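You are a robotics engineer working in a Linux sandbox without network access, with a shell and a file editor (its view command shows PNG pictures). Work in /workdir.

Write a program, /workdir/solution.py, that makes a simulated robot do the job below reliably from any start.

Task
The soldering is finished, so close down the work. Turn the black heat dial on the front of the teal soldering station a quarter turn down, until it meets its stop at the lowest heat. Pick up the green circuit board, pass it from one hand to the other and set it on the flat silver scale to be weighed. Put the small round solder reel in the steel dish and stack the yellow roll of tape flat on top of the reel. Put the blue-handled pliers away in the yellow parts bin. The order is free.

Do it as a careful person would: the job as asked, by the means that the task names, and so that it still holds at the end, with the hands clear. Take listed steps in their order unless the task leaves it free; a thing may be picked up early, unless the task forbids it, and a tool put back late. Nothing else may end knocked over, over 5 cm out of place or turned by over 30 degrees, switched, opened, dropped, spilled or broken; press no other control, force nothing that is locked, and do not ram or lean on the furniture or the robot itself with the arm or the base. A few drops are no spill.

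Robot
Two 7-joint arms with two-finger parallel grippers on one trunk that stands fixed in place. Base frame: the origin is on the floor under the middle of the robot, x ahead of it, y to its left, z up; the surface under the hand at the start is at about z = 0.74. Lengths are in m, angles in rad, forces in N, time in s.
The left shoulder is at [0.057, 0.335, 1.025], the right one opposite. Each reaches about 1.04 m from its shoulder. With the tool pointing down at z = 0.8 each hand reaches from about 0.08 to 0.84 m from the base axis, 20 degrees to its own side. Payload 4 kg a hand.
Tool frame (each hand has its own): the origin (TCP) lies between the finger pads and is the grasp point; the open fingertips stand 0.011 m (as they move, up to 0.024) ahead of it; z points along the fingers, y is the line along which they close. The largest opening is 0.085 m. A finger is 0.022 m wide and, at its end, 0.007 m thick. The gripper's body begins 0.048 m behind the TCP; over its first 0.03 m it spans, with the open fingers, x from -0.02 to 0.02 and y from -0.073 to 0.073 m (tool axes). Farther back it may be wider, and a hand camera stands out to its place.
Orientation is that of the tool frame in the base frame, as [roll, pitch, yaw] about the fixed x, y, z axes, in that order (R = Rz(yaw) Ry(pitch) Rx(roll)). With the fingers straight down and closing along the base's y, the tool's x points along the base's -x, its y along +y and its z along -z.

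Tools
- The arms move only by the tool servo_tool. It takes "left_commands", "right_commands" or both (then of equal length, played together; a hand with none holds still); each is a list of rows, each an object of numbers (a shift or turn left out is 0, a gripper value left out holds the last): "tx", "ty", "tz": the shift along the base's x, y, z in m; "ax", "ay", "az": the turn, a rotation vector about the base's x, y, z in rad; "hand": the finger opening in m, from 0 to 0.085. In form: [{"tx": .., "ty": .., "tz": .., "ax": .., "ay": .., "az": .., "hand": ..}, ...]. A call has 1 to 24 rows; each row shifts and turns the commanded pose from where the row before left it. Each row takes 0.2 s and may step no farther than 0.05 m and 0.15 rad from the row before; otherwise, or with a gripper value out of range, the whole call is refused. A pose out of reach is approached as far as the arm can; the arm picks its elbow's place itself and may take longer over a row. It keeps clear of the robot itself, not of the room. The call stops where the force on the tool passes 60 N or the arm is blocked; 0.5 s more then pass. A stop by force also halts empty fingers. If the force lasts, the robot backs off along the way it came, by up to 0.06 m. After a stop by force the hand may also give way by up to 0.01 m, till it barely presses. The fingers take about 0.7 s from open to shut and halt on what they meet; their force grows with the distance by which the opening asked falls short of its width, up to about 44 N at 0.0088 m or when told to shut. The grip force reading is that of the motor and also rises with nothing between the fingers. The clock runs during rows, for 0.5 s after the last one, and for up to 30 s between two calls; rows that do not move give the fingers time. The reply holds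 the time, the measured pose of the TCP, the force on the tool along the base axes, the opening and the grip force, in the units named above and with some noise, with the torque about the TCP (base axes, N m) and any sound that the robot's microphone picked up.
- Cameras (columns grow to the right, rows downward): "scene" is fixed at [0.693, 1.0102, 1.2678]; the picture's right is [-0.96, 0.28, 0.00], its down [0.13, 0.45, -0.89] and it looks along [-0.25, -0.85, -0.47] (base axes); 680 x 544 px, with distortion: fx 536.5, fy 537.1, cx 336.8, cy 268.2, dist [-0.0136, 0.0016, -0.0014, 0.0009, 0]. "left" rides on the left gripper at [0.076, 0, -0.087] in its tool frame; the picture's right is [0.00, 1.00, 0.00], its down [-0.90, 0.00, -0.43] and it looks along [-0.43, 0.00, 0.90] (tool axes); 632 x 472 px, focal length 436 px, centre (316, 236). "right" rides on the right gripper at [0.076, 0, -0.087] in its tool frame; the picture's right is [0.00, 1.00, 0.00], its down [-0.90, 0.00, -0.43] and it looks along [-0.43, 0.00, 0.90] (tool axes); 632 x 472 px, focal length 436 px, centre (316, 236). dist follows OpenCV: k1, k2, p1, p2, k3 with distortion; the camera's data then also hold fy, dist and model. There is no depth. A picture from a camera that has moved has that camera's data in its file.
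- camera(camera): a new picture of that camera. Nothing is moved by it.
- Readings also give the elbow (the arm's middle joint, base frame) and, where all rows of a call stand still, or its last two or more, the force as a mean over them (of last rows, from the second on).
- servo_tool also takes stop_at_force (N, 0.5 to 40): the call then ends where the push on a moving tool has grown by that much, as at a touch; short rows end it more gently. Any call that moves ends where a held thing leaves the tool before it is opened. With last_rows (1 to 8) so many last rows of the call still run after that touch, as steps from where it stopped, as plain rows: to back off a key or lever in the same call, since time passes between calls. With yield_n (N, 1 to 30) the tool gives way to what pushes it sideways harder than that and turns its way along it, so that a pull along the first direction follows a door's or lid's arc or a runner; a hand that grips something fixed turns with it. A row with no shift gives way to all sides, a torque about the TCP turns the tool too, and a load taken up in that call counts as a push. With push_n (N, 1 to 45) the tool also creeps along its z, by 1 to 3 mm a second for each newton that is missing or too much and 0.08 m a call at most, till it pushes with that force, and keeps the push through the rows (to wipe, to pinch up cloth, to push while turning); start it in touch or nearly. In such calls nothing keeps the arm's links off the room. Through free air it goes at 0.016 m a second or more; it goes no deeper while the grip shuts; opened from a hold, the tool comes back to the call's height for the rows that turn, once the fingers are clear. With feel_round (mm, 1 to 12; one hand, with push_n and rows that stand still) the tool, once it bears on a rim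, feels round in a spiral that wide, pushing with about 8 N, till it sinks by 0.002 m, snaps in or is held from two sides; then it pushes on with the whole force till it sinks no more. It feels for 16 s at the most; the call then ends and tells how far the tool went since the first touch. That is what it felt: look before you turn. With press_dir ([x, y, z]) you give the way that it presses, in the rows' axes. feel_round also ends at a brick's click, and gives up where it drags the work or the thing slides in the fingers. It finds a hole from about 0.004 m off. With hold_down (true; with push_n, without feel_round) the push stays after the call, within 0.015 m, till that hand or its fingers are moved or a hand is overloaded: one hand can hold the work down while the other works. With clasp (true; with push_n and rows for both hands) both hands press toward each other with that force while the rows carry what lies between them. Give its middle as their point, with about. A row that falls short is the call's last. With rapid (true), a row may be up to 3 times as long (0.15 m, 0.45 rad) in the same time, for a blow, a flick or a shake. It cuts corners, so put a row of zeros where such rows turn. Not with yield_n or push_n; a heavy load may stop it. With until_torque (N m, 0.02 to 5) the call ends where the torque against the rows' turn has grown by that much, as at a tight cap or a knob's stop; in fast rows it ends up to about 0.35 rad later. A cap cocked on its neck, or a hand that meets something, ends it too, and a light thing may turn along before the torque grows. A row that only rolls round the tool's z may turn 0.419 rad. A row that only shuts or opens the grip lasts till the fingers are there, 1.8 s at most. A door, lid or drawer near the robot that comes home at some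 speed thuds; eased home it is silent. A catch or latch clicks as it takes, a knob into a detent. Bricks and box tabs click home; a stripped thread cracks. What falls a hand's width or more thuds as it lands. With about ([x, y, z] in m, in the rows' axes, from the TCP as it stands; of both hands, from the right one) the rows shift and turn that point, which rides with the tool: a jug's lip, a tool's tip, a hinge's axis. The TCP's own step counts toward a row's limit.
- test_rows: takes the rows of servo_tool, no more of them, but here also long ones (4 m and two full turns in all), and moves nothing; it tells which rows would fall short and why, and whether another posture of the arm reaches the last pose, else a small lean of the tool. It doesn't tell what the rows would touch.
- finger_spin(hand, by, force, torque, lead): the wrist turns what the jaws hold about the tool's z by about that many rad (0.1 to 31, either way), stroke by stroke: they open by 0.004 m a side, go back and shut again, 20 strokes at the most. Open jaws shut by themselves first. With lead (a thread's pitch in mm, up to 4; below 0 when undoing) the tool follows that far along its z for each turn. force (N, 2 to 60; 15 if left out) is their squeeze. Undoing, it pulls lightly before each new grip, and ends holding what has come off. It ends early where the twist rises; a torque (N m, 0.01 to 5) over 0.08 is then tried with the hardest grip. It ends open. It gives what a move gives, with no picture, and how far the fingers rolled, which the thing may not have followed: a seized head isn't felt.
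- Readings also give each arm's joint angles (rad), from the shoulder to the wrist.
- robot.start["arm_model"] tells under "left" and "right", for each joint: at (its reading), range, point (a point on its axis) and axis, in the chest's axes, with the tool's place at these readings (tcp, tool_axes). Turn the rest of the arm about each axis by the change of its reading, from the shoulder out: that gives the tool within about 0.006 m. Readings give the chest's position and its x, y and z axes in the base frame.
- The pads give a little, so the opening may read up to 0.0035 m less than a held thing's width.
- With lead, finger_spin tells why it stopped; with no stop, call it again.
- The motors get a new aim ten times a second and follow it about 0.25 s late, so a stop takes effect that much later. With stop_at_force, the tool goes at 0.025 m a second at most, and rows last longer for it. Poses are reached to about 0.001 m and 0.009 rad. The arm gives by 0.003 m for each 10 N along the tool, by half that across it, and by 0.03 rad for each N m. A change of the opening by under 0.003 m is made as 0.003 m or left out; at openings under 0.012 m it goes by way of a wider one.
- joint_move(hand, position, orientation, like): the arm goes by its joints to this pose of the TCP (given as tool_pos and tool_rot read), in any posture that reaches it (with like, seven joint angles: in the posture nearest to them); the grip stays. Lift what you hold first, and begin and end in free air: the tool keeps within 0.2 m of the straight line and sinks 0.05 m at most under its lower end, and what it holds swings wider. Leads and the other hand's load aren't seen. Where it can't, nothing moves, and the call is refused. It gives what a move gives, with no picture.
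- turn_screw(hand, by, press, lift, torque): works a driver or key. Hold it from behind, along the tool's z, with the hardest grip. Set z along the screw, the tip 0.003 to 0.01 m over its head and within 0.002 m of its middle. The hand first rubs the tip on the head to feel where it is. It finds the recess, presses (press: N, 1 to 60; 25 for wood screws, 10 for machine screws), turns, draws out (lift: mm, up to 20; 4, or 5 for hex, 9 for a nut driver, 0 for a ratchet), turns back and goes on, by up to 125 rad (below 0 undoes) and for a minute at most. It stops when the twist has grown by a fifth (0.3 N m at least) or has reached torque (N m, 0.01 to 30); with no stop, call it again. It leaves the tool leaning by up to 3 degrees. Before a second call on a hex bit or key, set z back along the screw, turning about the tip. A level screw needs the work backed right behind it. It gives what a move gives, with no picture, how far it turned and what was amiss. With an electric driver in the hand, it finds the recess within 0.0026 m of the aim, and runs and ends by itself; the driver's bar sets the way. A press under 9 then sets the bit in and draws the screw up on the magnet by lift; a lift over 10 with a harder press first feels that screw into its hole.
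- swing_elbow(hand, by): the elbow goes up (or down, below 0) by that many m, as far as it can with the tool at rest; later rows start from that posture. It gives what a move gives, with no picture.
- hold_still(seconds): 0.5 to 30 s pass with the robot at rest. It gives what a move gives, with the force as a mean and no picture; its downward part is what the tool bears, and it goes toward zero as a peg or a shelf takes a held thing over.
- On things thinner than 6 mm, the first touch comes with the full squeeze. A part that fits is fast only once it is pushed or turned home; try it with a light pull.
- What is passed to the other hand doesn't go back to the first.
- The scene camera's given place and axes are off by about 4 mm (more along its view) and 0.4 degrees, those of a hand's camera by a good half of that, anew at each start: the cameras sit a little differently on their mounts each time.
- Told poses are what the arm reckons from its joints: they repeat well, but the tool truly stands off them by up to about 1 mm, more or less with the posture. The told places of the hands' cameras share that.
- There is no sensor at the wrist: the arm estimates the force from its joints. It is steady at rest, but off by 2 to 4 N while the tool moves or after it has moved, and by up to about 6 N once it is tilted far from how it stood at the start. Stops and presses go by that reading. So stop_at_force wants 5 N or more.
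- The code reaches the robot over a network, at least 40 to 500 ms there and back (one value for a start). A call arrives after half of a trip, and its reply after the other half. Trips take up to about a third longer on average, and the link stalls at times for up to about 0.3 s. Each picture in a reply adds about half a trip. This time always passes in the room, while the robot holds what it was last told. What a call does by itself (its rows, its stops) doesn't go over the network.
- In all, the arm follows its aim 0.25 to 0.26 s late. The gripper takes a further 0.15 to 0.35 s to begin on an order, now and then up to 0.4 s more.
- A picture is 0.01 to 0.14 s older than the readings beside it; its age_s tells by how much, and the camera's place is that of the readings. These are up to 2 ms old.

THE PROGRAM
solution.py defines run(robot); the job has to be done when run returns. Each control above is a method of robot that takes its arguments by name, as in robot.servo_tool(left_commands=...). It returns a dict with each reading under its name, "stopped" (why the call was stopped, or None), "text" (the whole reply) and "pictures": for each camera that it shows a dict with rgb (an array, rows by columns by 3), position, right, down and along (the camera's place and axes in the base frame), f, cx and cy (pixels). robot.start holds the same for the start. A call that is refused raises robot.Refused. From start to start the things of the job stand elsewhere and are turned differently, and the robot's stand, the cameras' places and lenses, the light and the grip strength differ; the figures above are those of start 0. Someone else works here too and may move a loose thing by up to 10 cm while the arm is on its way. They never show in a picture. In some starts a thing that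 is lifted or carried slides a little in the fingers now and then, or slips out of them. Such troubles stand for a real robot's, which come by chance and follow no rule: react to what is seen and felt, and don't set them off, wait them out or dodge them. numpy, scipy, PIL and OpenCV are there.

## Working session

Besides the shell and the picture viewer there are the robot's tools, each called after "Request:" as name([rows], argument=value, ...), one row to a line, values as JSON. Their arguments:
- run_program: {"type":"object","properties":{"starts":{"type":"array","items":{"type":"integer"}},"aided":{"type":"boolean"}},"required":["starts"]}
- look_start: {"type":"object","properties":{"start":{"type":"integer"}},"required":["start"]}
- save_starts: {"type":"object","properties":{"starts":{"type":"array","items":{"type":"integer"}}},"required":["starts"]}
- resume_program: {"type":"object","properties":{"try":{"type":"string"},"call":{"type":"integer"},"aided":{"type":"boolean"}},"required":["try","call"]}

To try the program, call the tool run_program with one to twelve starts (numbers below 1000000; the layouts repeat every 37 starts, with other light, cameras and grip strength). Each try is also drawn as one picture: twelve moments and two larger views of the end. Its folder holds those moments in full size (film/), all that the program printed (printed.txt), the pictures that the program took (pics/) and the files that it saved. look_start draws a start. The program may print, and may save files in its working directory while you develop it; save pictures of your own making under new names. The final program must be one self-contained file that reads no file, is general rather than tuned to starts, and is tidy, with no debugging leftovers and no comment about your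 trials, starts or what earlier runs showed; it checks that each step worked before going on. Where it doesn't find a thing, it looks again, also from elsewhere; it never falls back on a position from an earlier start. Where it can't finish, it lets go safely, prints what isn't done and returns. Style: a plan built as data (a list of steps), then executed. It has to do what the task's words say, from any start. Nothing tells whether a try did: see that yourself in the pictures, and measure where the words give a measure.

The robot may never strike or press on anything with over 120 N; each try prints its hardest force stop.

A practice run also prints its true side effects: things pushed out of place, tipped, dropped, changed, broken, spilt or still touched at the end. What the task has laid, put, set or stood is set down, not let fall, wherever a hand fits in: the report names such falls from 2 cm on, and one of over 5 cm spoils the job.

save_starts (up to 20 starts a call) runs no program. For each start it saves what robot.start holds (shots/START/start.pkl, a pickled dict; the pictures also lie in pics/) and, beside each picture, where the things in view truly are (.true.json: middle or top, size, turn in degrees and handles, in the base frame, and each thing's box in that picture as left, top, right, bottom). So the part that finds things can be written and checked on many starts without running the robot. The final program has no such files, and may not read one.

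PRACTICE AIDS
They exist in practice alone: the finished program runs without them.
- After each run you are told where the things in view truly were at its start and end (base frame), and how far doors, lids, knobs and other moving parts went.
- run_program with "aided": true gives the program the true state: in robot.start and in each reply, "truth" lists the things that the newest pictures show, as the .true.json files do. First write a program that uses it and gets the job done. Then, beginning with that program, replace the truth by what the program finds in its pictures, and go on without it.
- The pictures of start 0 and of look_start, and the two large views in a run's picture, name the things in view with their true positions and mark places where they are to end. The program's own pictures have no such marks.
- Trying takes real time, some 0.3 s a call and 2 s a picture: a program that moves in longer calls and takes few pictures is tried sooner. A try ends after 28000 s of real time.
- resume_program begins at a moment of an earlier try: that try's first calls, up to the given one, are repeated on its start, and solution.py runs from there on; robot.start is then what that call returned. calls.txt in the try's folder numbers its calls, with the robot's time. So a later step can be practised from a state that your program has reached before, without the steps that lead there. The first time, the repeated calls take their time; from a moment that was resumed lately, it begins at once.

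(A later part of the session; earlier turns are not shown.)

```bash
cd /workdir/dev; cat p4_arm.py
```

```text
# ----------------------------------------------------------------------------------------- arms

WRIST_LENGTH = 0.3095           # from the wrist's middle to the TCP
STRETCH = (0.254, 0.726)        # usable distances from shoulder to wrist
UPPER_ARM, FOREARM = 0.421, 0.314
WRIST_BIAS = 0.35               # the wrist's roll that comes from the elbow standing outward
PARKING = np.array([0.42, 0.6, 1.1])
EASY_JOINTS = [-0.9, 0.4, -0.4, 1.4, 0.15, 1.4, 0.0]
TRAVEL_HEIGHT = 0.94
FINGER_ROOM = 0.0145            # how far beyond a thing's width the fingers open
SQUEEZE = 0.012                 # how far under a thing's width the fingers are told to close


@dataclass(frozen=True, eq=False)
class Pose:
    """A pose of the TCP. With no tilt or roll the fingers point down.

    yaw is the bearing of the camera's side and counts whole turns of the wrist;
    tilt swings the fingers toward that side, roll swings them along their closing line.
    """
    pos: np.ndarray
    yaw: float
    tilt: float = 0.0
    roll: float = 0.0

    @property
    def frame(self):
        angles = [self.yaw, -self.tilt, np.pi + self.roll]
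        return Frame(self.pos, Rotation.from_euler("ZYX", angles).as_matrix())

    def shifted(self, shift):
        return replace(self, pos=self.pos + shift)

    def at_height(self, height):
        return self.shifted((height - self.pos[2]) * UP)

    def toward(self, other, share):
        pairs = zip(vars(self).values(), vars(other).values())
        return Pose(*(a + (b - a) * share for a, b in pairs))

    def turn_to(self, other):
        return abs(other.yaw - self.yaw) + np.hypot(other.tilt - self.tilt, other.roll - self.roll)


def lean(up):
    """Tilt and roll of a tool in whose axes this vector points up."""
    return float(np.arcsin(np.clip(up[0], -1, 1))), float(np.arctan2(-up[1], -up[2]))


def pose_of(frame, yaw=0.0):
    """The pose of a tool frame, counting whole turns so as to come nearest to this yaw."""
    return Pose(frame.pos, yaw + wrap(frame.yaw - yaw), *lean(frame.rot[2]))


def tool_with(point, at, yaw, tilt=0.0, roll=0.0):
    """The pose in which a point of the tool frame lies at a place."""
    pose = Pose(np.array(at, float), yaw, tilt, roll)
    return pose.shifted(-pose.frame.rot @ point)


class Link:
    """The robot and its newest readings."""

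    def __init__(self, robot):
        self.robot, self.readings = robot, robot.start

    def call(self, tool, **arguments):
        try:
            reply = getattr(self.robot, tool)(**arguments)
        except self.robot.Refused as refusal:
            raise Trouble(f"{tool} was refused: {refusal}") from refusal
        if "left_tool_pos" in reply:
            self.readings = reply
        return reply


class Arm:
    def __init__(self, link, name, side):
        self.link, self.name, self.side = link, name, side
        start = link.robot.start
        self.shoulder = np.add(start["chest position"], start["arm_model"][name]["point"][1])
        self.yaw = self.yaw_by_joints()
        self.mount = np.zeros(3)    # correction of the camera's place, in its own axes
        self.wood = None            # the bench's colour in its camera
        self.load = None            # the thing that it holds, ...
        self.load_width = 0.0       # ... its width between the pads ...
        self.hold = None            # ... and that thing's frame in the tool frame

    def reading(self, key):
        return self.link.readings[f"{self.name}_{key}"]

    def yaw_by_joints(self):
        roll = self.reading("joint angles")[6] + WRIST_BIAS
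        return bearing(self.tool.pos - self.shoulder) - self.side * roll

    @property
    def twisted(self):
        """Whether shoulder or wrist have swung over, so that joints may run into their ends."""
        joints = self.reading("joint angles")
        return max(abs(joints[2]), abs(joints[4])) > 1.5 or joints[5] < 0

    @property
    def parked(self):
        return np.linalg.norm(self.tool.pos - PARKING * [1, self.side, 1]) < 0.02

    @property
    def glare(self):
        """From 0 to 1: how badly its camera is overexposed."""
        return float(ramp(np.exp(self.wood[2]), 225, 270))

    @property
    def tool(self):
        rot = Rotation.from_euler("xyz", self.reading("tool_rot")).as_matrix()
        return Frame(np.array(self.reading("tool_pos"), float), rot)

    @property
    def pose(self):
        return pose_of(self.tool, self.yaw)

    @property
    def opening(self):
        return self.reading("grip_width")

    @property
    def carried(self):
        return self.tool.carry(self.hold)

    def to_wrist(self, pose):
        return pose.pos - WRIST_LENGTH * pose.frame.rot[:, 2] - self.shoulder

    def spin(self, pose):
        """How far the wrist is turned from the middle of its range."""
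        return pose.yaw - bearing(pose.pos - self.shoulder) + self.side * WRIST_BIAS

    def bend(self, pose):
        """The angle between forearm and tool, with the elbow up."""
        wrist = self.to_wrist(pose)
        stretch = np.linalg.norm(wrist)
        slope = np.arcsin(wrist[2] / stretch) - np.arccos(
            (FOREARM ** 2 + stretch ** 2 - UPPER_ARM ** 2) / (2 * FOREARM * stretch))
        forearm = np.cos(slope) * heading(bearing(wrist)) + np.sin(slope) * UP
        return np.arccos(forearm @ pose.frame.rot[:, 2])

    def strain(self, pose):
        """0 for an easy pose, more near the arm's limits, infinite beyond them."""
        wrist, spin = self.to_wrist(pose), abs(self.spin(pose))
        stretch = np.linalg.norm(wrist)
        if not (STRETCH[0] <= stretch <= STRETCH[1] and spin < 3.0):
            return np.inf
        elbow_over_shoulder = ramp(np.linalg.norm(wrist - UPPER_ARM * UP), 0.37, 0.3)
        return float(ramp(stretch, 0.69, STRETCH[1]) + ramp(stretch, 0.28, STRETCH[0])
                     + 3 * ramp(spin, 2.1, 3.0) + 3 * ramp(self.bend(pose), deg(108), deg(120))
                     + 0.6 * elbow_over_shoulder)

    def effort(self, pose):
        return self.strain(pose) + 0.1 * self.pose.turn_to(pose)

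    def unwound(self, pose):
        """The same pose without whole turns of the wrist."""
        return replace(pose, yaw=pose.yaw - self.spin(pose) + wrap(self.spin(pose)))

    def within_reach(self, pose):
        """The pose, drawn toward or away from the shoulder as far as the arm needs."""
        wrist = self.to_wrist(pose)
        out = np.hypot(*wrist[:2])
        limits = np.sqrt(np.maximum(np.square(STRETCH) - wrist[2] ** 2, 0))
        return pose.shifted((np.clip(out, *limits) - out) * heading(bearing(wrist)))

    def line(self, start, goal, shift, angle, ease=False):
        """Poses from start to goal, no farther apart than this shift and angle."""
        length = max(np.linalg.norm(goal.pos - start.pos) / shift, start.turn_to(goal) / angle)
        count = max(1, int(np.ceil(length * (1.5 if ease else 1))))
        shares = np.arange(1, count) / count
        shares = shares ** 2 * (3 - 2 * shares) if ease else shares
        return [self.within_reach(start.toward(goal, share)) for share in shares] + [goal]

    def path(self, goals, shift, angle, ease=False):
        poses = [self.pose]
        for goal in goals:
            poses += self.line(poses[-1], goal, shift, angle, ease)
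        return poses

    @staticmethod
    def rows(poses):
        frames = [pose.frame for pose in poses]
        moves = [np.r_[b.pos - a.pos, Rotation.from_matrix(b.rot @ a.rot.T).as_rotvec()]
                 for a, b in zip(frames, frames[1:])]
        return [dict(zip(("tx", "ty", "tz", "ax", "ay", "az"), move.tolist())) for move in moves]

    def can_follow(self, goals):
        for coarse in (1, 1.5, 2, 3, 4, 8):
            rows = self.rows(self.path(goals, 0.1 * coarse, 0.4 * min(coarse, 4)))
            if len(rows) <= 24:
                break
        try:
            reply = self.link.call("test_rows", **{f"{self.name}_commands": rows[:24]})
        except Trouble:
            return False
        return f"{self.name} hand would fall short" not in reply

    def send(self, rows, **options):
        reply = self.link.call("servo_tool", **{f"{self.name}_commands": rows}, **options)
        return reply["stopped"]

    def check_load(self, stopped=None):
        lost = "left the tool" in (stopped or "")
        if self.load and (lost or self.opening < self.load_width - 0.7 * SQUEEZE):
            thing, where, self.load = self.load, self.carried.pos, None
            raise Dropped(thing, where)

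    def play(self, poses, opening=None, **options):
        """Run through poses; the reason of an early stop, or None."""
        fine = poses[:1]
        for pose in poses[1:]:
            parts = int(np.linalg.norm(pose.pos - fine[-1].pos) / 0.049) + 1
            fine += [fine[-1].toward(pose, (k + 1) / parts) for k in range(parts)]
        rows = self.rows(fine)
        if opening is not None:
            rows[0]["hand"] = float(opening)
        for first in range(0, len(rows), 24):
            stopped = self.send(rows[first:first + 24], **options)
            last = fine[first:first + 25]
            self.yaw = (last[0].yaw + last[-1].yaw) / 2
            self.yaw = self.pose.yaw
            self.check_load(stopped)
            if stopped:
                return stopped
        return None

    def move(self, *goals, opening=None, pace=1.0):
        gentle = self.load is not None
        shift, angle = (0.035, 0.11) if gentle else (0.045, 0.14)
        stopped = self.play(self.path(goals, pace * shift, angle, gentle), opening)
        goal = goals[-1]
        if not stopped and 0.005 < np.linalg.norm(self.tool.pos - goal.pos) < 0.025:
            stopped = self.play(self.path([goal], pace * shift, angle))
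        if stopped:
            raise Trouble(f"the {self.name} arm was stopped: {stopped}")
        if np.linalg.norm(self.tool.pos - goal.pos) > 0.008 or self.pose.turn_to(goal) > 0.08:
            raise OutOfReach(f"the {self.name} arm does not reach its place")

    def creep(self, goal, near, force=7.0, step=0.004):
        """Go slowly toward the goal till something resists; how far it stays short of the goal.

        The force reading wavers, so a stop that is not near the goal has to come twice.
        """
        short = np.inf
        for _ in range(4):
            stopped = self.play(self.path([goal], step, 0.03), stop_at_force=force)
            before, short = short, float(np.linalg.norm(goal.pos - self.tool.pos))
            if not stopped or short < near or before - short < 0.003:
                break
        return short

    def set_fingers(self, opening):
        self.send([{"hand": float(np.clip(opening, 0, FULLY_OPEN))}])

    def route(self, goal):
        """Up, across and down: the way of an empty hand."""
        here = self.pose
        if apart(here.pos, goal.pos) < 0.025 and here.turn_to(goal) < 0.3:
            return [goal]
        rise = [here.at_height(TRAVEL_HEIGHT)] * int(here.pos[2] < TRAVEL_HEIGHT - 0.005)
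        over = [goal.at_height(TRAVEL_HEIGHT)] * int(goal.pos[2] < TRAVEL_HEIGHT - 0.005)
        return [self.within_reach(pose) for pose in rise + over] + [goal]

    def travel(self, goal, opening=None):
        route = self.route(goal)
        opening = None if self.load else opening
        if opening is not None and self.tool.pos[2] < TRAVEL_HEIGHT - 0.05 and len(route) > 1:
            self.move(route.pop(0))
        self.move(*route, opening=opening)

    def roam(self, goal):
        """Travel to a pose high above the bench, or as near to it as the arm gets."""
        try:
            self.travel(goal, FULLY_OPEN)
        except OutOfReach:
            if self.tool.pos[2] < min(TRAVEL_HEIGHT, goal.pos[2]) - 0.02:
                raise

    def park(self):
        """Go up and out to the arm's own side, into a posture that leaves all joints room."""
        place = PARKING * [1, self.side, 1]
        level = Pose(place, bearing(place - self.shoulder) - self.side * WRIST_BIAS)
        angles = Rotation.from_matrix(level.frame.rot).as_euler("xyz")
        if not self.parked:
            self.roam(replace(level, yaw=level.yaw + np.clip(self.spin(self.pose), -1.2, 1.2)))
        for _ in range(3):
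            if self.load or (self.parked and not self.twisted):
                return
            with suppress(Trouble):     # a way for the joints is not always found at once
                self.link.call("joint_move", hand=self.name, position=place.tolist(),
                               orientation=angles.tolist(), like=EASY_JOINTS)
                self.yaw = self.yaw_by_joints()
        if not self.parked:
            raise OutOfReach(f"the {self.name} arm does not get out of the way")

    def raw_view(self, reply=None):
        reply = reply or self.link.call("camera", camera=self.name)
        view = View(reply["pictures"][self.name], self.tool, self.wood)
        if self.wood is None:
            self.wood = view.wood
        return view

    def adjust(self, view, opening):
        """Correct the view's camera place and mask the fingers in it."""
        view.camera = Frame(view.camera.pos + view.camera.rot @ self.mount, view.camera.rot)
        for part in finger_parts(opening):
            view.hide(view.tool.place(part), 3)
        return view

    def look(self):
        return self.adjust(self.raw_view(), self.opening)
```

```bash
cd /workdir/dev; cat p5_bench.py
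```

```text
# ------------------------------------------------------------- what is known of the bench

BENCH_MIDDLE = np.array([0.55, 0.0, BENCH])
BENCH_RADIUS = 0.75
OPEN_SPACE = np.array([0.8, 0.68, np.inf])      # tall things stand beyond these bounds

# Places from which a hand surveys the bench: x, y and yaw toward the arm's own side, z, tilt
LOOKOUTS = ((0.41, 0.14, -180, 1.14, 17), (0.41, 0.42, -130, 1.14, 17), (0.62, 0.22, 0, 1.12, 42))
MORE_LOOKOUTS = ((0.56, 0.0, 0, 1.1, 20), (0.4, 0.0, -120, 1.05, 20), (0.6, 0.42, 20, 1.1, 25))
SEARCHES = 3        # after so many in vain, a thing is given up


@lru_cache
def hand_points(opening):
    """Points all over a hand, in the tool frame."""
    share = np.linspace(0, 1, 5)[:, None, None, None]
    cloud = [(part[:, None] * share + part * (1 - share)).reshape(-1, 3)
             for part in finger_parts(opening)]
    return np.unique(np.round(np.vstack(cloud + [HAND_BODY]) / 0.002), axis=0) * 0.002


def overhang(points):
    """How far the points reach out of the open space over the bench, along each axis."""
    beyond = points - np.clip(points, -OPEN_SPACE, OPEN_SPACE)
    return beyond.max(0) + beyond.min(0)


def outside(thing, frame, points):
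    """How far points lie outside a thing's ground plan; negative within it."""
    local = frame.local(points)
    if not thing.period:
        return np.hypot(local[..., 0], local[..., 1]) - thing.radius
    return (abs(local[..., :2]) - abs(thing.body[:, :2]).max(0)).max(-1)


class Bench:
    def __init__(self, robot):
        self.link = Link(robot)
        self.left, self.right = self.arms = Arm(self.link, "left", 1), Arm(self.link, "right", -1)
        self.places = {}        # thing -> its frame when it was last seen
        self.forms = {}         # thing -> the shape that it had then
        self.survey, self.recent = [], deque(maxlen=6)      # views
        self.misses = []        # tool poses at which a grip went wrong
        self.vain_searches = Counter()
        self.fallen = set()     # things that have slipped out of the fingers
        self.upside_down = {}   # thing -> whether it was when it was last examined
        self.top_sides = {}     # thing -> where its top faces, if it was stood on its edge
        self.board_passed = False

    @property
    def free_arms(self):
        return [arm for arm in self.arms if not arm.load]

    def other(self, arm):
        return self.right if arm is self.left else self.left

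    def holder(self, thing):
        return next((arm for arm in self.arms if arm.load is thing), None)

    def take_turn(self, arm):
        """Make room for an arm, and undo its twist."""
        if not self.other(arm).load:
            self.other(arm).park()
        if arm.twisted and not arm.load:
            arm.park()

    def within(self, container, points, inset=0.0):
        if container not in self.places or self.holder(container):
            return np.zeros(np.shape(points)[:-1], bool)
        return outside(container, self.places[container], points) < -inset

    def ground(self, thing, spots):
        """The level at which a thing would stand on these spots."""
        level = np.full(spots.shape[:-1], BENCH)
        if thing.width:
            for support, height in ((SCALE, SCALE.height), (DISH, DISH_FLOOR), (BIN, BIN_FLOOR)):
                level = np.where(self.within(support, spots), BENCH + height, level)
        if thing is TAPE and REEL in self.places:
            top = self.places[REEL].pos[2] + REEL.height
            level = np.where(self.within(REEL, spots), top, level)
        return level

    def clearance(self, points, ignore=(), hollow=False):
        """The least distance from the points to the things whose places are known."""
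        least = 1.0
        for thing, frame in self.places.items():
            if thing not in ignore and not self.holder(thing):
                side = outside(thing, frame, points)
                above = points[..., 2] - frame.pos[2] - thing.height
                if thing is BIN:        # its front is cut down aslant
                    slanted = (frame.local(points) - BIN_RIM[2]) @ (X + UP) / np.sqrt(2)
                    above = np.maximum(above, slanted)
                gaps = [side]
                if hollow and thing in WALL_SLOPES:     # all points inside will do as well
                    gaps.append(WALL_SLOPES[thing] * above - side - 0.0025)
                least = min(least, np.maximum(gaps, above).reshape(len(gaps), -1).min(1).max())
        return least

    def clutter(self, points):
        """For each point, whether all views that show it show something other than the bench."""
        taken = np.ones(points.shape[:-1])
        for view in (*self.survey, *self.recent):
            pixels = view.pixels(points)
            bare = view.read(view.clear, pixels) * (1 - view.read(view.tint("clutter"), pixels))
            taken = np.minimum(taken, 1 - bare)
        return taken

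    # ---- looking

    def look(self, arm):
        view = arm.look()
        if arm.load:
            self.measure_hold(arm, view)
            view.hide(arm.carried.place(arm.load.body), 6)
        self.recent.append(view)
        return view

    def measure_hold(self, arm, view):
        """See how the thing lies in the fingers; it can only slide and pivot between the pads."""
        thing, tool, believed = arm.load, arm.tool, arm.carried
        closing = tool.rot[:, 1]
        ways = np.vstack([shifts(np.cross(closing, UP), UP), turns(closing)])
        freedom = np.vstack([ways * np.c_[[0.005, 0.005, 0.1]], 0.001 * shifts(closing)])
        if thing.period:
            freedom = np.vstack([freedom, 0.02 * turns(UP)])
        pads = tool.pos + 0.012 * tool.rot[:, 2]
        twists = box(steps(0.018, 0.003), steps(0.015, 0.003), steps(0.6, 0.1)) @ ways
        sighting = preferring(
            view.best_fit(thing, believed.pick(None), freedom, 0.2),
            lambda: view.best_fit(thing, believed.nudged(twists, pads), freedom, 0.2))
        if sighting:
            arm.hold = tool.relative(sighting.frame)
        return sighting

    def note(self, thing, frame, form=None):
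        """Remember where a thing is; unless it clearly does not, it stands on what is under it."""
        self.forms[thing] = form or thing
        known = self.places.get(thing, frame).yaw
        yaw = known + wrap(frame.yaw - known, thing.period) if thing.period else 0.0
        standing = upright([*frame.pos[:2], self.ground(thing, frame.pos)], yaw)
        tumbled = frame.slant > deg(8) or abs(frame.pos[2] - standing.pos[2]) > 0.007
        self.places[thing] = frame if thing.width and tumbled else standing

    def lies_flat(self, thing):
        frame = self.places[thing]
        return frame.slant < deg(8) and abs(frame.pos[2] - self.ground(thing, frame.pos)) < 0.007

    def sight(self, view, thing, radius=0.14):
        """Look for a thing in a view, at and around its last place."""
        known = self.places[thing]
        sighting = preferring(
            view.best_fit(thing, known.pick(None), sliding(thing), 0.18),
            lambda: view.find(thing, known.pos, radius, partial(self.ground, thing), 0.45))
        if isinstance(view, Stereo):
            sighting = preferring(
                sighting, lambda: view.find_tumbled(thing, known.pos, radius, 0.45))
        if sighting:
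            self.note(thing, sighting.frame, sighting.form)
        return sighting

    def scan(self, views, thing):
        """The best sighting of a thing anywhere on the bench; it is noted if it is sure."""
        ground = partial(self.ground, thing)
        sightings = [view.find(thing, BENCH_MIDDLE, BENCH_RADIUS, ground, 0.65) for view in views]
        best = best_of(s for s in sightings if s and s.sure and s.seen > 0.6)
        if best:
            self.note(thing, best.frame, best.form)
        return best or best_of(sightings)

    def go_to_lookout(self, arm, lookout):
        x, y, yaw, z, tilt = lookout
        arm.roam(Pose(np.array([x, y * arm.side, z]), deg(yaw * arm.side), deg(tilt)))

    def first_survey(self):
        raw = {arm: [arm.raw_view(self.link.robot.start)] for arm in self.arms}
        for lookout, arm in product(LOOKOUTS, self.arms):
            self.go_to_lookout(arm, lookout)
            raw[arm].append(arm.raw_view())
        for arm, views in raw.items():
            arm.mount = mount_error(views)
            self.survey += [arm.adjust(view, FULLY_OPEN) for view in views]
        for thing in THINGS:
            self.scan(self.survey, thing)

    def search(self, thing):
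        """Find a thing whose place is not known."""
        self.places.pop(thing, None)
        if any(arm.load for arm in self.arms):
            raise HandsFull(f"the {thing.name} has to be searched for")
        if self.vain_searches[thing] >= SEARCHES or not self.sweep(thing):
            self.vain_searches[thing] += 1
            raise Trouble(f"the {thing.name} cannot be found")

    def sweep(self, thing):
        """Look all over the bench for a thing, and then closely at what might be it."""
        hints = []
        for lookouts in (LOOKOUTS, MORE_LOOKOUTS):
            for arm, lookout in product(self.arms, lookouts):
                self.take_turn(arm)
                self.go_to_lookout(arm, lookout)
                hint = self.scan([self.look(arm)], thing)
                if thing in self.places:
                    return True
                if hint:
                    hints.append(hint)
            for _ in range(2):
                hint = best_of(hints)
                if hint:
                    self.note(thing, hint.frame)
                    if self.examine(thing):
                        return True
                    del self.places[thing]
                    hints = [h for h in hints if apart(h.frame.pos, hint.frame.pos) > 0.06]
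        return False

    def view_from_above(self, point, distance, best_tilt, swing):
        """Bring a camera to look down at a point; an arm that holds something keeps it level."""
        aim = np.array([0.076, 0, -0.087]) + distance * np.array([-0.33, 0, 0.944])
        hand, options = hand_points(FULLY_OPEN), []
        for arm in [arm for arm in self.arms if arm.load] or self.arms:
            yaws = [arm.pose.yaw + swing, *(bearing(point - arm.shoulder) + steps(2.4, 0.8))]
            tilts = [arm.pose.tilt] if arm.load else deg([20, 5, -10, 35, 50])
            for yaw, tilt in product(yaws, tilts):
                pose = tool_with(aim, point, yaw, tilt)
                excess = overhang(pose.frame.place(hand))
                pose = arm.unwound(pose.shifted(-excess))
                cost = (arm.strain(pose) + 0.2 * abs(pose.yaw - yaws[0]) + 2 * abs(tilt - best_tilt)
                        + 0.3 * apart(point, arm.shoulder) + 12 * np.linalg.norm(excess)
                        + np.linalg.norm(pose.pos - arm.tool.pos))
                options.append((cost, arm, pose))
        arm, pose = self.choose(options, Arm.route, "a place to look from")
        arm.roam(pose)
        return self.look(arm)

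    def choose(self, options, way, what):
        """The cheapest (cost, arm, pose, ...) whose way the arm can follow."""
        options = sorted(options, key=lambda option: option[0] + 3 * option[1].glare)
        for cost, arm, *poses in options[:30]:
            if np.isfinite(cost):
                self.take_turn(arm)
                if arm.can_follow(way(arm, *poses)):
                    return arm, poses[0]
        raise OutOfReach(f"no arm can reach {what}")

    def examine(self, thing):
        """Look for a thing from two sides of its last place; whether it lies thereabouts."""
        place, views = self.places[thing].pos, []
        for distance, tilt, swing in ((0.25, deg(20), 0.0), (0.29, deg(-10), 0.8)):
            views.append(self.view_from_above(place, distance + thing.radius, tilt, swing))
            if not thing.width and self.sight(views[-1], thing, 0.2):
                return True
        if not thing.width:
            return False
        for support in (SCALE, DISH, BIN):
            if self.within(support, place, -0.03):
                self.sight(views[0], support)
        found = any(self.sight(view, thing, 0.2) for view in (Stereo(views), *views[::-1]))
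        frame, form = self.places[thing], ON_EDGE.get(thing)
        if form and (not found or frame.slant > deg(60)):
            standing = Stereo(views).find(form, place, 0.2, partial(self.ground, form), 0.6)
            if standing and standing.plausible:
                self.note(thing, standing.frame)
                raise OnEdge(thing, standing.frame)
        if found and thing is REEL and thing in self.fallen:    # only its top bears a label
            self.upside_down[thing] = not any(view.shows_print(thing, frame) for view in views)
        return found

    def locate(self, thing):
        if thing not in self.places or not self.examine(thing):
            self.search(thing)

    def place_of(self, thing):
        if thing not in self.places:
            self.search(thing)
        return self.places[thing]
```

```bash
cd /workdir/dev; sed -n 1,360p p6_tasks.py
```

```text
# --------------------------------------------------------------------------- picking and placing

CARRY_LEVEL = BENCH + 0.05      # a carried thing's underside clears the small parts on the bench
SAG = 0.015                     # how far a carried thing may slide down between the pads
TIP_CLEARANCE = 0.0025          # of the fingertips over the level on which a thing stands
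PLIERS_GRIP = -0.005            # along the pliers, near their centre of weight
HANDLE_WIDTH = 0.0135
GIVER_GRIP, TAKER_GRIP = 0.019, 0.009   # to either side of the board's middle
TAKER_TILT, TAKER_STANDOFF = deg(55), 0.12
PAN_OFFSET = 0.015              # the scale's display and key lie along its near edge


class Purpose(Enum):
    PLACE = auto()      # to set the thing on its support
    PASS = auto()       # to hold it out to the other hand
    SHIFT = auto()      # to get it out of an awkward place, by any grip that will do
    TIP = auto()        # to stand it on its edge


class Site(NamedTuple):
    """A place for the fingers, in a thing's frame."""
    spot: np.ndarray    # the point of the underside that comes between the pads
    yaw: float
    width: float        # at which the fingers come to a halt
    tilts: tuple        # degrees by which the hand may lean
    rolls: tuple = (0,)
    give: float = 0.0   # how much wider the thing is before it is squeezed
    cost: float = 0.0


class Grip(NamedTuple):
    site: Site
    pose: Pose
    opening: float      # of the fingers on their way in


def grip_pose(width, spot, yaw, tilt=0.0, roll=0.0):
    """Fingertips just clear of the ground, with the pads on both sides of a spot."""
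    rise = TIP_CLEARANCE + 0.011 * abs(np.sin(tilt)) + (width / 2 + 0.008) * abs(np.sin(roll))
    tip = spot + rise * UP + (0.0095 - rise) * np.tan(tilt) * heading(yaw)
    return tool_with(tip_reach(width) * UP, tip, yaw, tilt, roll)


def grip_sites(thing, form, purpose):
    """Where the fingers can go on a thing that has this form."""
    if not thing.period:
        for yaw in deg(np.arange(0, 360, 15)):
            if purpose is Purpose.TIP:
                yield Site(-0.01 * heading(yaw), yaw, thing.width, (-33,))
            else:
                yield Site(np.zeros(3), yaw, thing.width, (0, -12, 12, -24, 24))
    for end in (0, np.pi):
        if thing is BOARD and purpose is Purpose.PASS:
            yield Site(GIVER_GRIP * heading(end), end, thing.width, (0, -10, -20, -30), (0, -4, 4))
        elif thing is BOARD:
            tilts = (0, -10, -20, -30, 15, 30)
            yield Site(np.zeros(3), end, thing.width, tilts, (0, -4, 4))
            if purpose is Purpose.SHIFT:
                yield Site(np.zeros(3), end + np.pi / 2, BOARD_LENGTH, tilts, cost=1.0)
        elif thing is PLIERS:
            tilts, spread = (0, -8, 8, -16, 16), form.width - thing.width
            yield Site(PLIERS_GRIP * X, end, thing.width, tilts, (0, -5, 5), spread)
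            for handle in form.lines if purpose is Purpose.SHIFT or spread < 0.007 else ():
                middle = handle.mean(0)
                along = bearing(np.linalg.svd(handle - middle)[2][0])
                yield Site(middle * (X + Y), along + end, HANDLE_WIDTH, tilts, (0, -6, 6, -12, 12),
                           cost=3.0)


def grips(bench, thing, purpose):
    """Ways to take a thing where it lies, each with a cost."""
    least_room = -0.004 if purpose is Purpose.SHIFT else 0.003
    for site in grip_sites(thing, bench.forms[thing], purpose):
        opening = min(site.width + site.give + FINGER_ROOM, FULLY_OPEN)
        fingers = np.vstack(finger_parts(opening))
        for tilt, roll in product(deg(site.tilts), deg(site.rolls)):
            pose = grip_pose(site.width + site.give / 2, site.spot, site.yaw, tilt, roll)
            tool = bench.places[thing].carry(pose.frame)
            lift = max(0.0, BENCH + 0.001 - tool.place(fingers)[:, 2].min())
            pose = pose_of(tool).shifted(lift * UP)
            room, crowd = crowding(bench, thing, pose, opening)
            lean_cost = 3 * abs(tilt) + abs(pose.tilt) + 20 * abs(roll) + 5 * abs(pose.roll)
            if room > least_room:
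                yield site.cost + lean_cost + 200 * lift + crowd, Grip(site, pose, opening)


def crowding(bench, thing, pose, opening):
    """A gripping hand's room from known things, and a cost for all that is in its way."""
    tip, across = tip_reach(opening), steps(0.013, 0.0065)
    pads = box(across, opening / 2 + np.r_[0.002, 0.007, 0.012, 0.017], tip - np.r_[0.004, 0.016])
    links = box(across, opening / 2 + np.r_[0.022, 0.034], (tip - 0.036,))
    probes = np.vstack([pads, links, pads * MIRROR, links * MIRROR])
    place, points = bench.places[thing].pos, pose.frame.place(hand_points(opening))
    ignored = [thing] + [under for under in (SCALE, REEL) if bench.within(under, place)]
    room = bench.clearance(points[points[:, 2] > place[2] + 0.008], ignored, hollow=True)
    misses = sum(apart(missed.pos, pose.pos) < 0.015 and abs(wrap(missed.yaw - pose.yaw)) < 0.4
                 for missed in bench.misses)
    clutter = bench.clutter(pose.frame.place(probes)).mean()
    return room, 12 * ramp(room, 0.012, -0.004) ** 2 + 8 * clutter + 3 * misses


def plan_grip(bench, thing, arms, purpose, onward):
    """The best arm and grip. onward(arm, hold) lists (cost, pose) for where the thing goes next."""
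    options, goals = [], {}
    for (cost, grip), arm in product(grips(bench, thing, purpose), arms):
        pose = arm.unwound(grip.pose)
        cost += arm.effort(pose) + apart(pose.pos, arm.shoulder)
        if np.isfinite(cost + arm.strain(pose.shifted(0.05 * UP))):
            hold = pose.frame.relative(bench.places[thing])
            alike = np.c_[hold.rot, hold.pos] if thing.period else hold.rot[:, 2]
            key = arm, *np.round(alike, 2).flat
            if key not in goals:
                goals[key] = min(onward(arm, hold), key=lambda choice: choice[0])
            options.append((cost + goals[key][0], arm, grip._replace(pose=pose), goals[key][1]))

    def way(arm, grip, goal):
        lifted = [arm.within_reach(pose.shifted(0.05 * UP)) for pose in (grip.pose, goal)]
        return arm.route(grip.pose) + lifted
    return bench.choose(options, way, f"the {thing.name}")


def following(pose, before, after):
    """A pose that has moved along with a thing."""
    spin = wrap(after.yaw - before.yaw)
    pos = after.pos + turn(spin * UP) @ (pose.pos - before.pos)
    return replace(pose, pos=pos, yaw=pose.yaw + spin)


def has_moved(before, after, distance=0.012, angle=0.1):
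    return apart(before.pos, after.pos) > distance or abs(wrap(after.yaw - before.yaw)) > angle


def close_in(bench, arm, thing, grip):
    """Bring the open fingers down around a thing, looking at it on the way; whether they are."""
    pose, upward = grip.pose, bench.places[thing].rot[:, 2]
    for height in (0.1, 0.035):
        before = bench.places[thing]
        above = pose.shifted(0.035 * upward + (height - 0.035) * UP)
        arm.travel(arm.within_reach(above), grip.opening)
        if not bench.sight(bench.look(arm), thing):
            bench.locate(thing)
            return False
        if has_moved(before, bench.places[thing], angle=0.15):
            return False
        pose = following(pose, before, bench.places[thing])
    arm.move(pose.shifted(0.028 * upward))
    short = arm.creep(pose, 0.005)
    before = bench.places[thing]
    bench.sight(bench.look(arm), thing)
    moved = has_moved(before, bench.places[thing], 0.005)
    if moved or short > (0.005 if bench.lies_flat(thing) else 0.009):
        arm.move(arm.within_reach(pose.shifted(0.06 * upward)), pace=0.5)
        if not moved:
            bench.misses.append(pose)
            bench.locate(thing)
        return False
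    if short > 0.002:
        arm.move(arm.pose.shifted(0.002 * upward))
    return True


def grasp(arm, thing, frame, spot, width):
    """Close the fingers on a spot of a thing and check by their opening that they have it."""
    wide = arm.opening
    arm.set_fingers(width - SQUEEZE)
    if not -0.006 < arm.opening - width < 0.0035:
        found = arm.opening
        arm.set_fingers(wide)
        raise Trouble(f"the fingers closed to {found * 1000:.0f} mm on the {thing.name}")
    hold = arm.tool.relative(frame)
    arm.load, arm.load_width = thing, width
    arm.hold = Frame(hold.pos - hold.place(spot[None])[0] * Y, hold.rot)


def pick_up(bench, thing, arms, purpose, onward):
    bench.place_of(thing)
    for _ in range(5):
        arm, grip = plan_grip(bench, thing, arms, purpose, onward)
        if close_in(bench, arm, thing, grip):
            grasp(arm, thing, bench.places[thing], grip.site.spot, grip.site.width)
            return arm
    raise Trouble(f"the fingers do not get around the {thing.name}")


def holding_at(arm, hold, spot, yaw, roll=0.0):
    """The pose that holds a thing level, with its underside at the spot."""
    tilt, level_roll = lean(hold.rot[:, 2])
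    return arm.unwound(tool_with(hold.pos, spot, yaw, tilt, level_roll + roll))


def carry_way(bench, arm, goal):
    """Up, across and to the goal's place, no higher than needed to clear what is on the bench."""
    load = arm.hold.place(arm.load.body)
    points = np.vstack([hand_points(arm.opening), load, load - SAG * goal.frame.rot[2]])
    here = arm.pose
    level = [CARRY_LEVEL - (load @ pose.frame.rot[2]).min() for pose in (here, goal)]
    for height in max(*level, goal.pos[2]) + np.arange(0, 0.2, 0.005):
        ends = [arm.within_reach(pose.at_height(height)) for pose in (here, goal)]
        poses = ends[:1] + arm.line(*ends, 0.02, 0.2)
        if bench.clearance(np.vstack([pose.frame.place(points) for pose in poses])) > 0.009:
            break
    return ends


def way_to_rest(bench, arm, rest):
    return carry_way(bench, arm, rest) + [rest]


def carry(bench, arm, goal):
    arm.move(*carry_way(bench, arm, goal))


def rest_poses(bench, support, arm, hold, yaws=None):
    """Ways to set a held thing on its support, each with a cost."""
    frame = bench.places[support]
    spot = frame.pos + {DISH: DISH_FLOOR, BIN: BIN_FLOOR}.get(support, support.height) * UP
    if support is BIN:
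        for end, roll in product((0, np.pi), deg([0, -4, 4])):
            pose = holding_at(arm, hold, spot, frame.yaw + end, roll)
            knuckles = frame.local(pose.frame.place(-0.075 * UP[None])[0])
            pose = pose.shifted(-knuckles[1] * frame.rot[:, 1])
            room = bench.clearance(pose.frame.place(HAND_BODY), [PLIERS], hollow=True)
            yield arm.effort(pose) + 25 * abs(roll) + 10 * ramp(room, 0.004, -0.004), pose
        return
    if support is SCALE:
        spot += PAN_OFFSET * heading(frame.yaw) * np.sign(np.cos(frame.yaw))
    for yaw in yaws or bearing(spot - arm.shoulder) + deg(np.arange(-180, 180, 30)):
        pose = holding_at(arm, hold, spot, yaw)
        yield arm.effort(pose) + 0.4 * abs(arm.spin(pose)), pose


def set_down(bench, arm, support):
    """Carry the arm's load to its support, see that this is still there, and set the load on it."""
    for _ in range(4):
        before = bench.place_of(support)
        options = [(cost, arm, pose) for cost, pose in rest_poses(bench, support, arm, arm.hold)]
        _, rest = bench.choose(options, partial(way_to_rest, bench), f"the {support.name}")
        back = {DISH: 0.02, REEL: 0.05, SCALE: 0.08}.get(support, 0.0)
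        carry(bench, arm, rest.shifted(0.04 * UP - back * heading(rest.yaw)))
        if bench.sight(bench.look(arm), support) and not has_moved(before, bench.places[support]):
            break
        bench.locate(support)
        if not has_moved(before, bench.places[support]):
            bench.take_turn(arm)
            carry(bench, arm, rest.shifted(0.04 * UP))
            break
    else:
        raise Trouble(f"the {support.name} does not stay where it was seen")
    poses = [pose for _, pose in rest_poses(bench, support, arm, arm.hold, [rest.yaw])]
    lower(bench, arm, min(poses, key=rest.turn_to), 0.115 if support is BIN else 0.034)


def lower(bench, arm, rest, feel_from, early=0.012):
    """Bring the load down till it rests, at most so much early; let go and lift the hand clear."""
    thing, beyond = arm.load, 0.01
    over = arm.within_reach(rest.at_height(max(arm.tool.pos[2], rest.pos[2] + feel_from)))
    arm.move(over)
    arm.move(rest.shifted(feel_from * UP), pace=0.6)
    short = arm.creep(rest.shifted(-beyond * UP), beyond + 0.003, 6.0, 0.003)
    if not 0.002 < short < beyond + early:
        arm.move(over, pace=0.6)
        raise Trouble(f"the {thing.name} did not come to rest at the expected height")
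    arm.load = None
    bench.note(thing, arm.carried)
    arm.set_fingers(arm.opening + (0.01 if thing is PLIERS else FINGER_ROOM))
    arm.move(arm.within_reach(arm.pose.shifted(0.1 * UP)), pace=0.5)


def poses_at(arm, hold, spot=BENCH_MIDDLE):
    """Ways to hold a thing level at a spot, each with a cost."""
    for yaw in deg(np.arange(-180, 180, 30)):
        pose = holding_at(arm, hold, spot, yaw)
        yield arm.effort(pose), pose


def put_aside(bench, arm, swing=0.0):
    """Set the arm's load on a bare spot, with room to take it again at a tilt changed by swing."""
    grid = box(np.arange(0.15, 0.88, 0.004), np.arange(-0.6, 0.6, 0.004), (BENCH,))
    clutter = KDTree(grid[bench.clutter(grid) > 0.5, :2])
    spots = box(np.arange(0.3, 0.72, 0.02), np.arange(-0.45, 0.46, 0.02), (BENCH,))
    options = []
    for _, pose in poses_at(arm, arm.hold):
        lying = upright(np.zeros(3), pose.frame.carry(arm.hold).yaw)
        plans = spots[:, None] + lying.place(bench.forms[arm.load].body[::4]) * (X + Y)
        costs = 10 * ramp(clutter.query(plans[..., :2])[0].min(1), 0.045, 0.0) ** 2
        costs += 2 * apart(spots, BENCH_MIDDLE) + apart(spots, arm.tool.pos)
        for best in np.argsort(costs)[:40]:
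            rest = holding_at(arm, arm.hold, spots[best], pose.yaw)
            again = replace(rest, tilt=rest.tilt + swing)
            hand = np.vstack([p.frame.place(hand_points(FULLY_OPEN)) for p in (rest, again)])
            room = min(bench.clearance(np.vstack([plans[best], hand])),
                       clutter.query(hand[hand[:, 2] < CARRY_LEVEL, :2])[0].min() + 0.01)
            cost = arm.effort(rest) + 3 * arm.strain(again.shifted(0.05 * UP))
            options.append((costs[best] + cost + 10 * ramp(room, 0.03, 0.0), arm, rest))
    _, rest = bench.choose(options, partial(way_to_rest, bench), "a free spot")
    carry(bench, arm, rest)
    lower(bench, arm, rest, 0.045, early=0.04)


def lay_flat(bench, thing, standing):
    """Take a round thing off its edge with a leaning hand and set it down the right way up.

    If it fell, it has tipped away from the dish's rim, so that is where its top faces.
    """
    outward = standing.pos - bench.place_of(DISH).pos
    away = bench.top_sides.pop(thing, -outward if bench.within(DISH, standing.pos) else outward)
    axis, opening, options = standing.rot[:, 0], thing.width + FINGER_ROOM, []

    def facing(face):
        underside = standing.pos + thing.radius * UP - thing.height / 2 * face
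        return Frame(underside, turn(np.pi / 2 * np.cross(UP, face)))

    def way(arm, pose):
        standoff = pose.shifted(-0.045 * pose.frame.rot[:, 2])
        return arm.route(replace(standoff.shifted(0.06 * UP), tilt=0.0)) + [standoff]

    for arm, face, tilt in product(bench.free_arms, (axis, -axis), deg([55, 48, 62])):
        grip = grip_pose(thing.width, 0.01 * face, bearing(face), tilt)
        pose = arm.unwound(pose_of(facing(face).carry(grip.frame)))
        cost = crowding(bench, thing, pose, opening)[1] + 10 * abs(tilt - deg(55))
        cost += arm.effort(pose) + arm.strain(pose.shifted(0.05 * UP))
        options.append((cost + 12 * (face @ away < 0), arm, pose))
    arm, pose = bench.choose(options, way, f"the standing {thing.name}")
    arm.move(*way(arm, pose), opening=opening)
    if arm.creep(pose, 0.004) > 0.004:
        raise Trouble(f"the fingers do not get around the standing {thing.name}")
    grasp(arm, thing, facing(heading(pose.yaw)), np.zeros(3), thing.width)
    put_aside(bench, arm)
    bench.locate(thing)


def fetch(bench, thing, arms, purpose, onward):
    """Pick a thing up. If it lies awkwardly, either hand first shifts it to a free spot."""
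    try:
        return pick_up(bench, thing, arms, purpose, onward)
    except OutOfReach:
        put_aside(bench, pick_up(bench, thing, bench.arms, Purpose.SHIFT, poses_at))
        bench.locate(thing)
        return pick_up(bench, thing, arms, purpose, onward)


def edgewise(thing, hold):
    """The hold on a round thing, reckoned from the rim that faces away from the hand's camera."""
    top = hold.rot[:, 2]
    side = np.cross(top, Y)
    return Frame(hold.pos + thing.height / 2 * top - thing.radius * side,
                 turn(np.pi / 2 * np.cross(top, side)) @ hold.rot)


def stand_on_edge(bench, thing):
    """The first half of turning over a round thing that lies upside down."""
    arm = fetch(bench, thing, bench.arms, Purpose.TIP,
                lambda arm, hold: poses_at(arm, edgewise(thing, hold)))
    arm.hold = edgewise(thing, arm.hold)
    put_aside(bench, arm, swing=-np.pi / 2)
    bench.top_sides[thing] = heading(arm.yaw)
    bench.locate(thing)


def put(bench, thing, support, arms=None):
```

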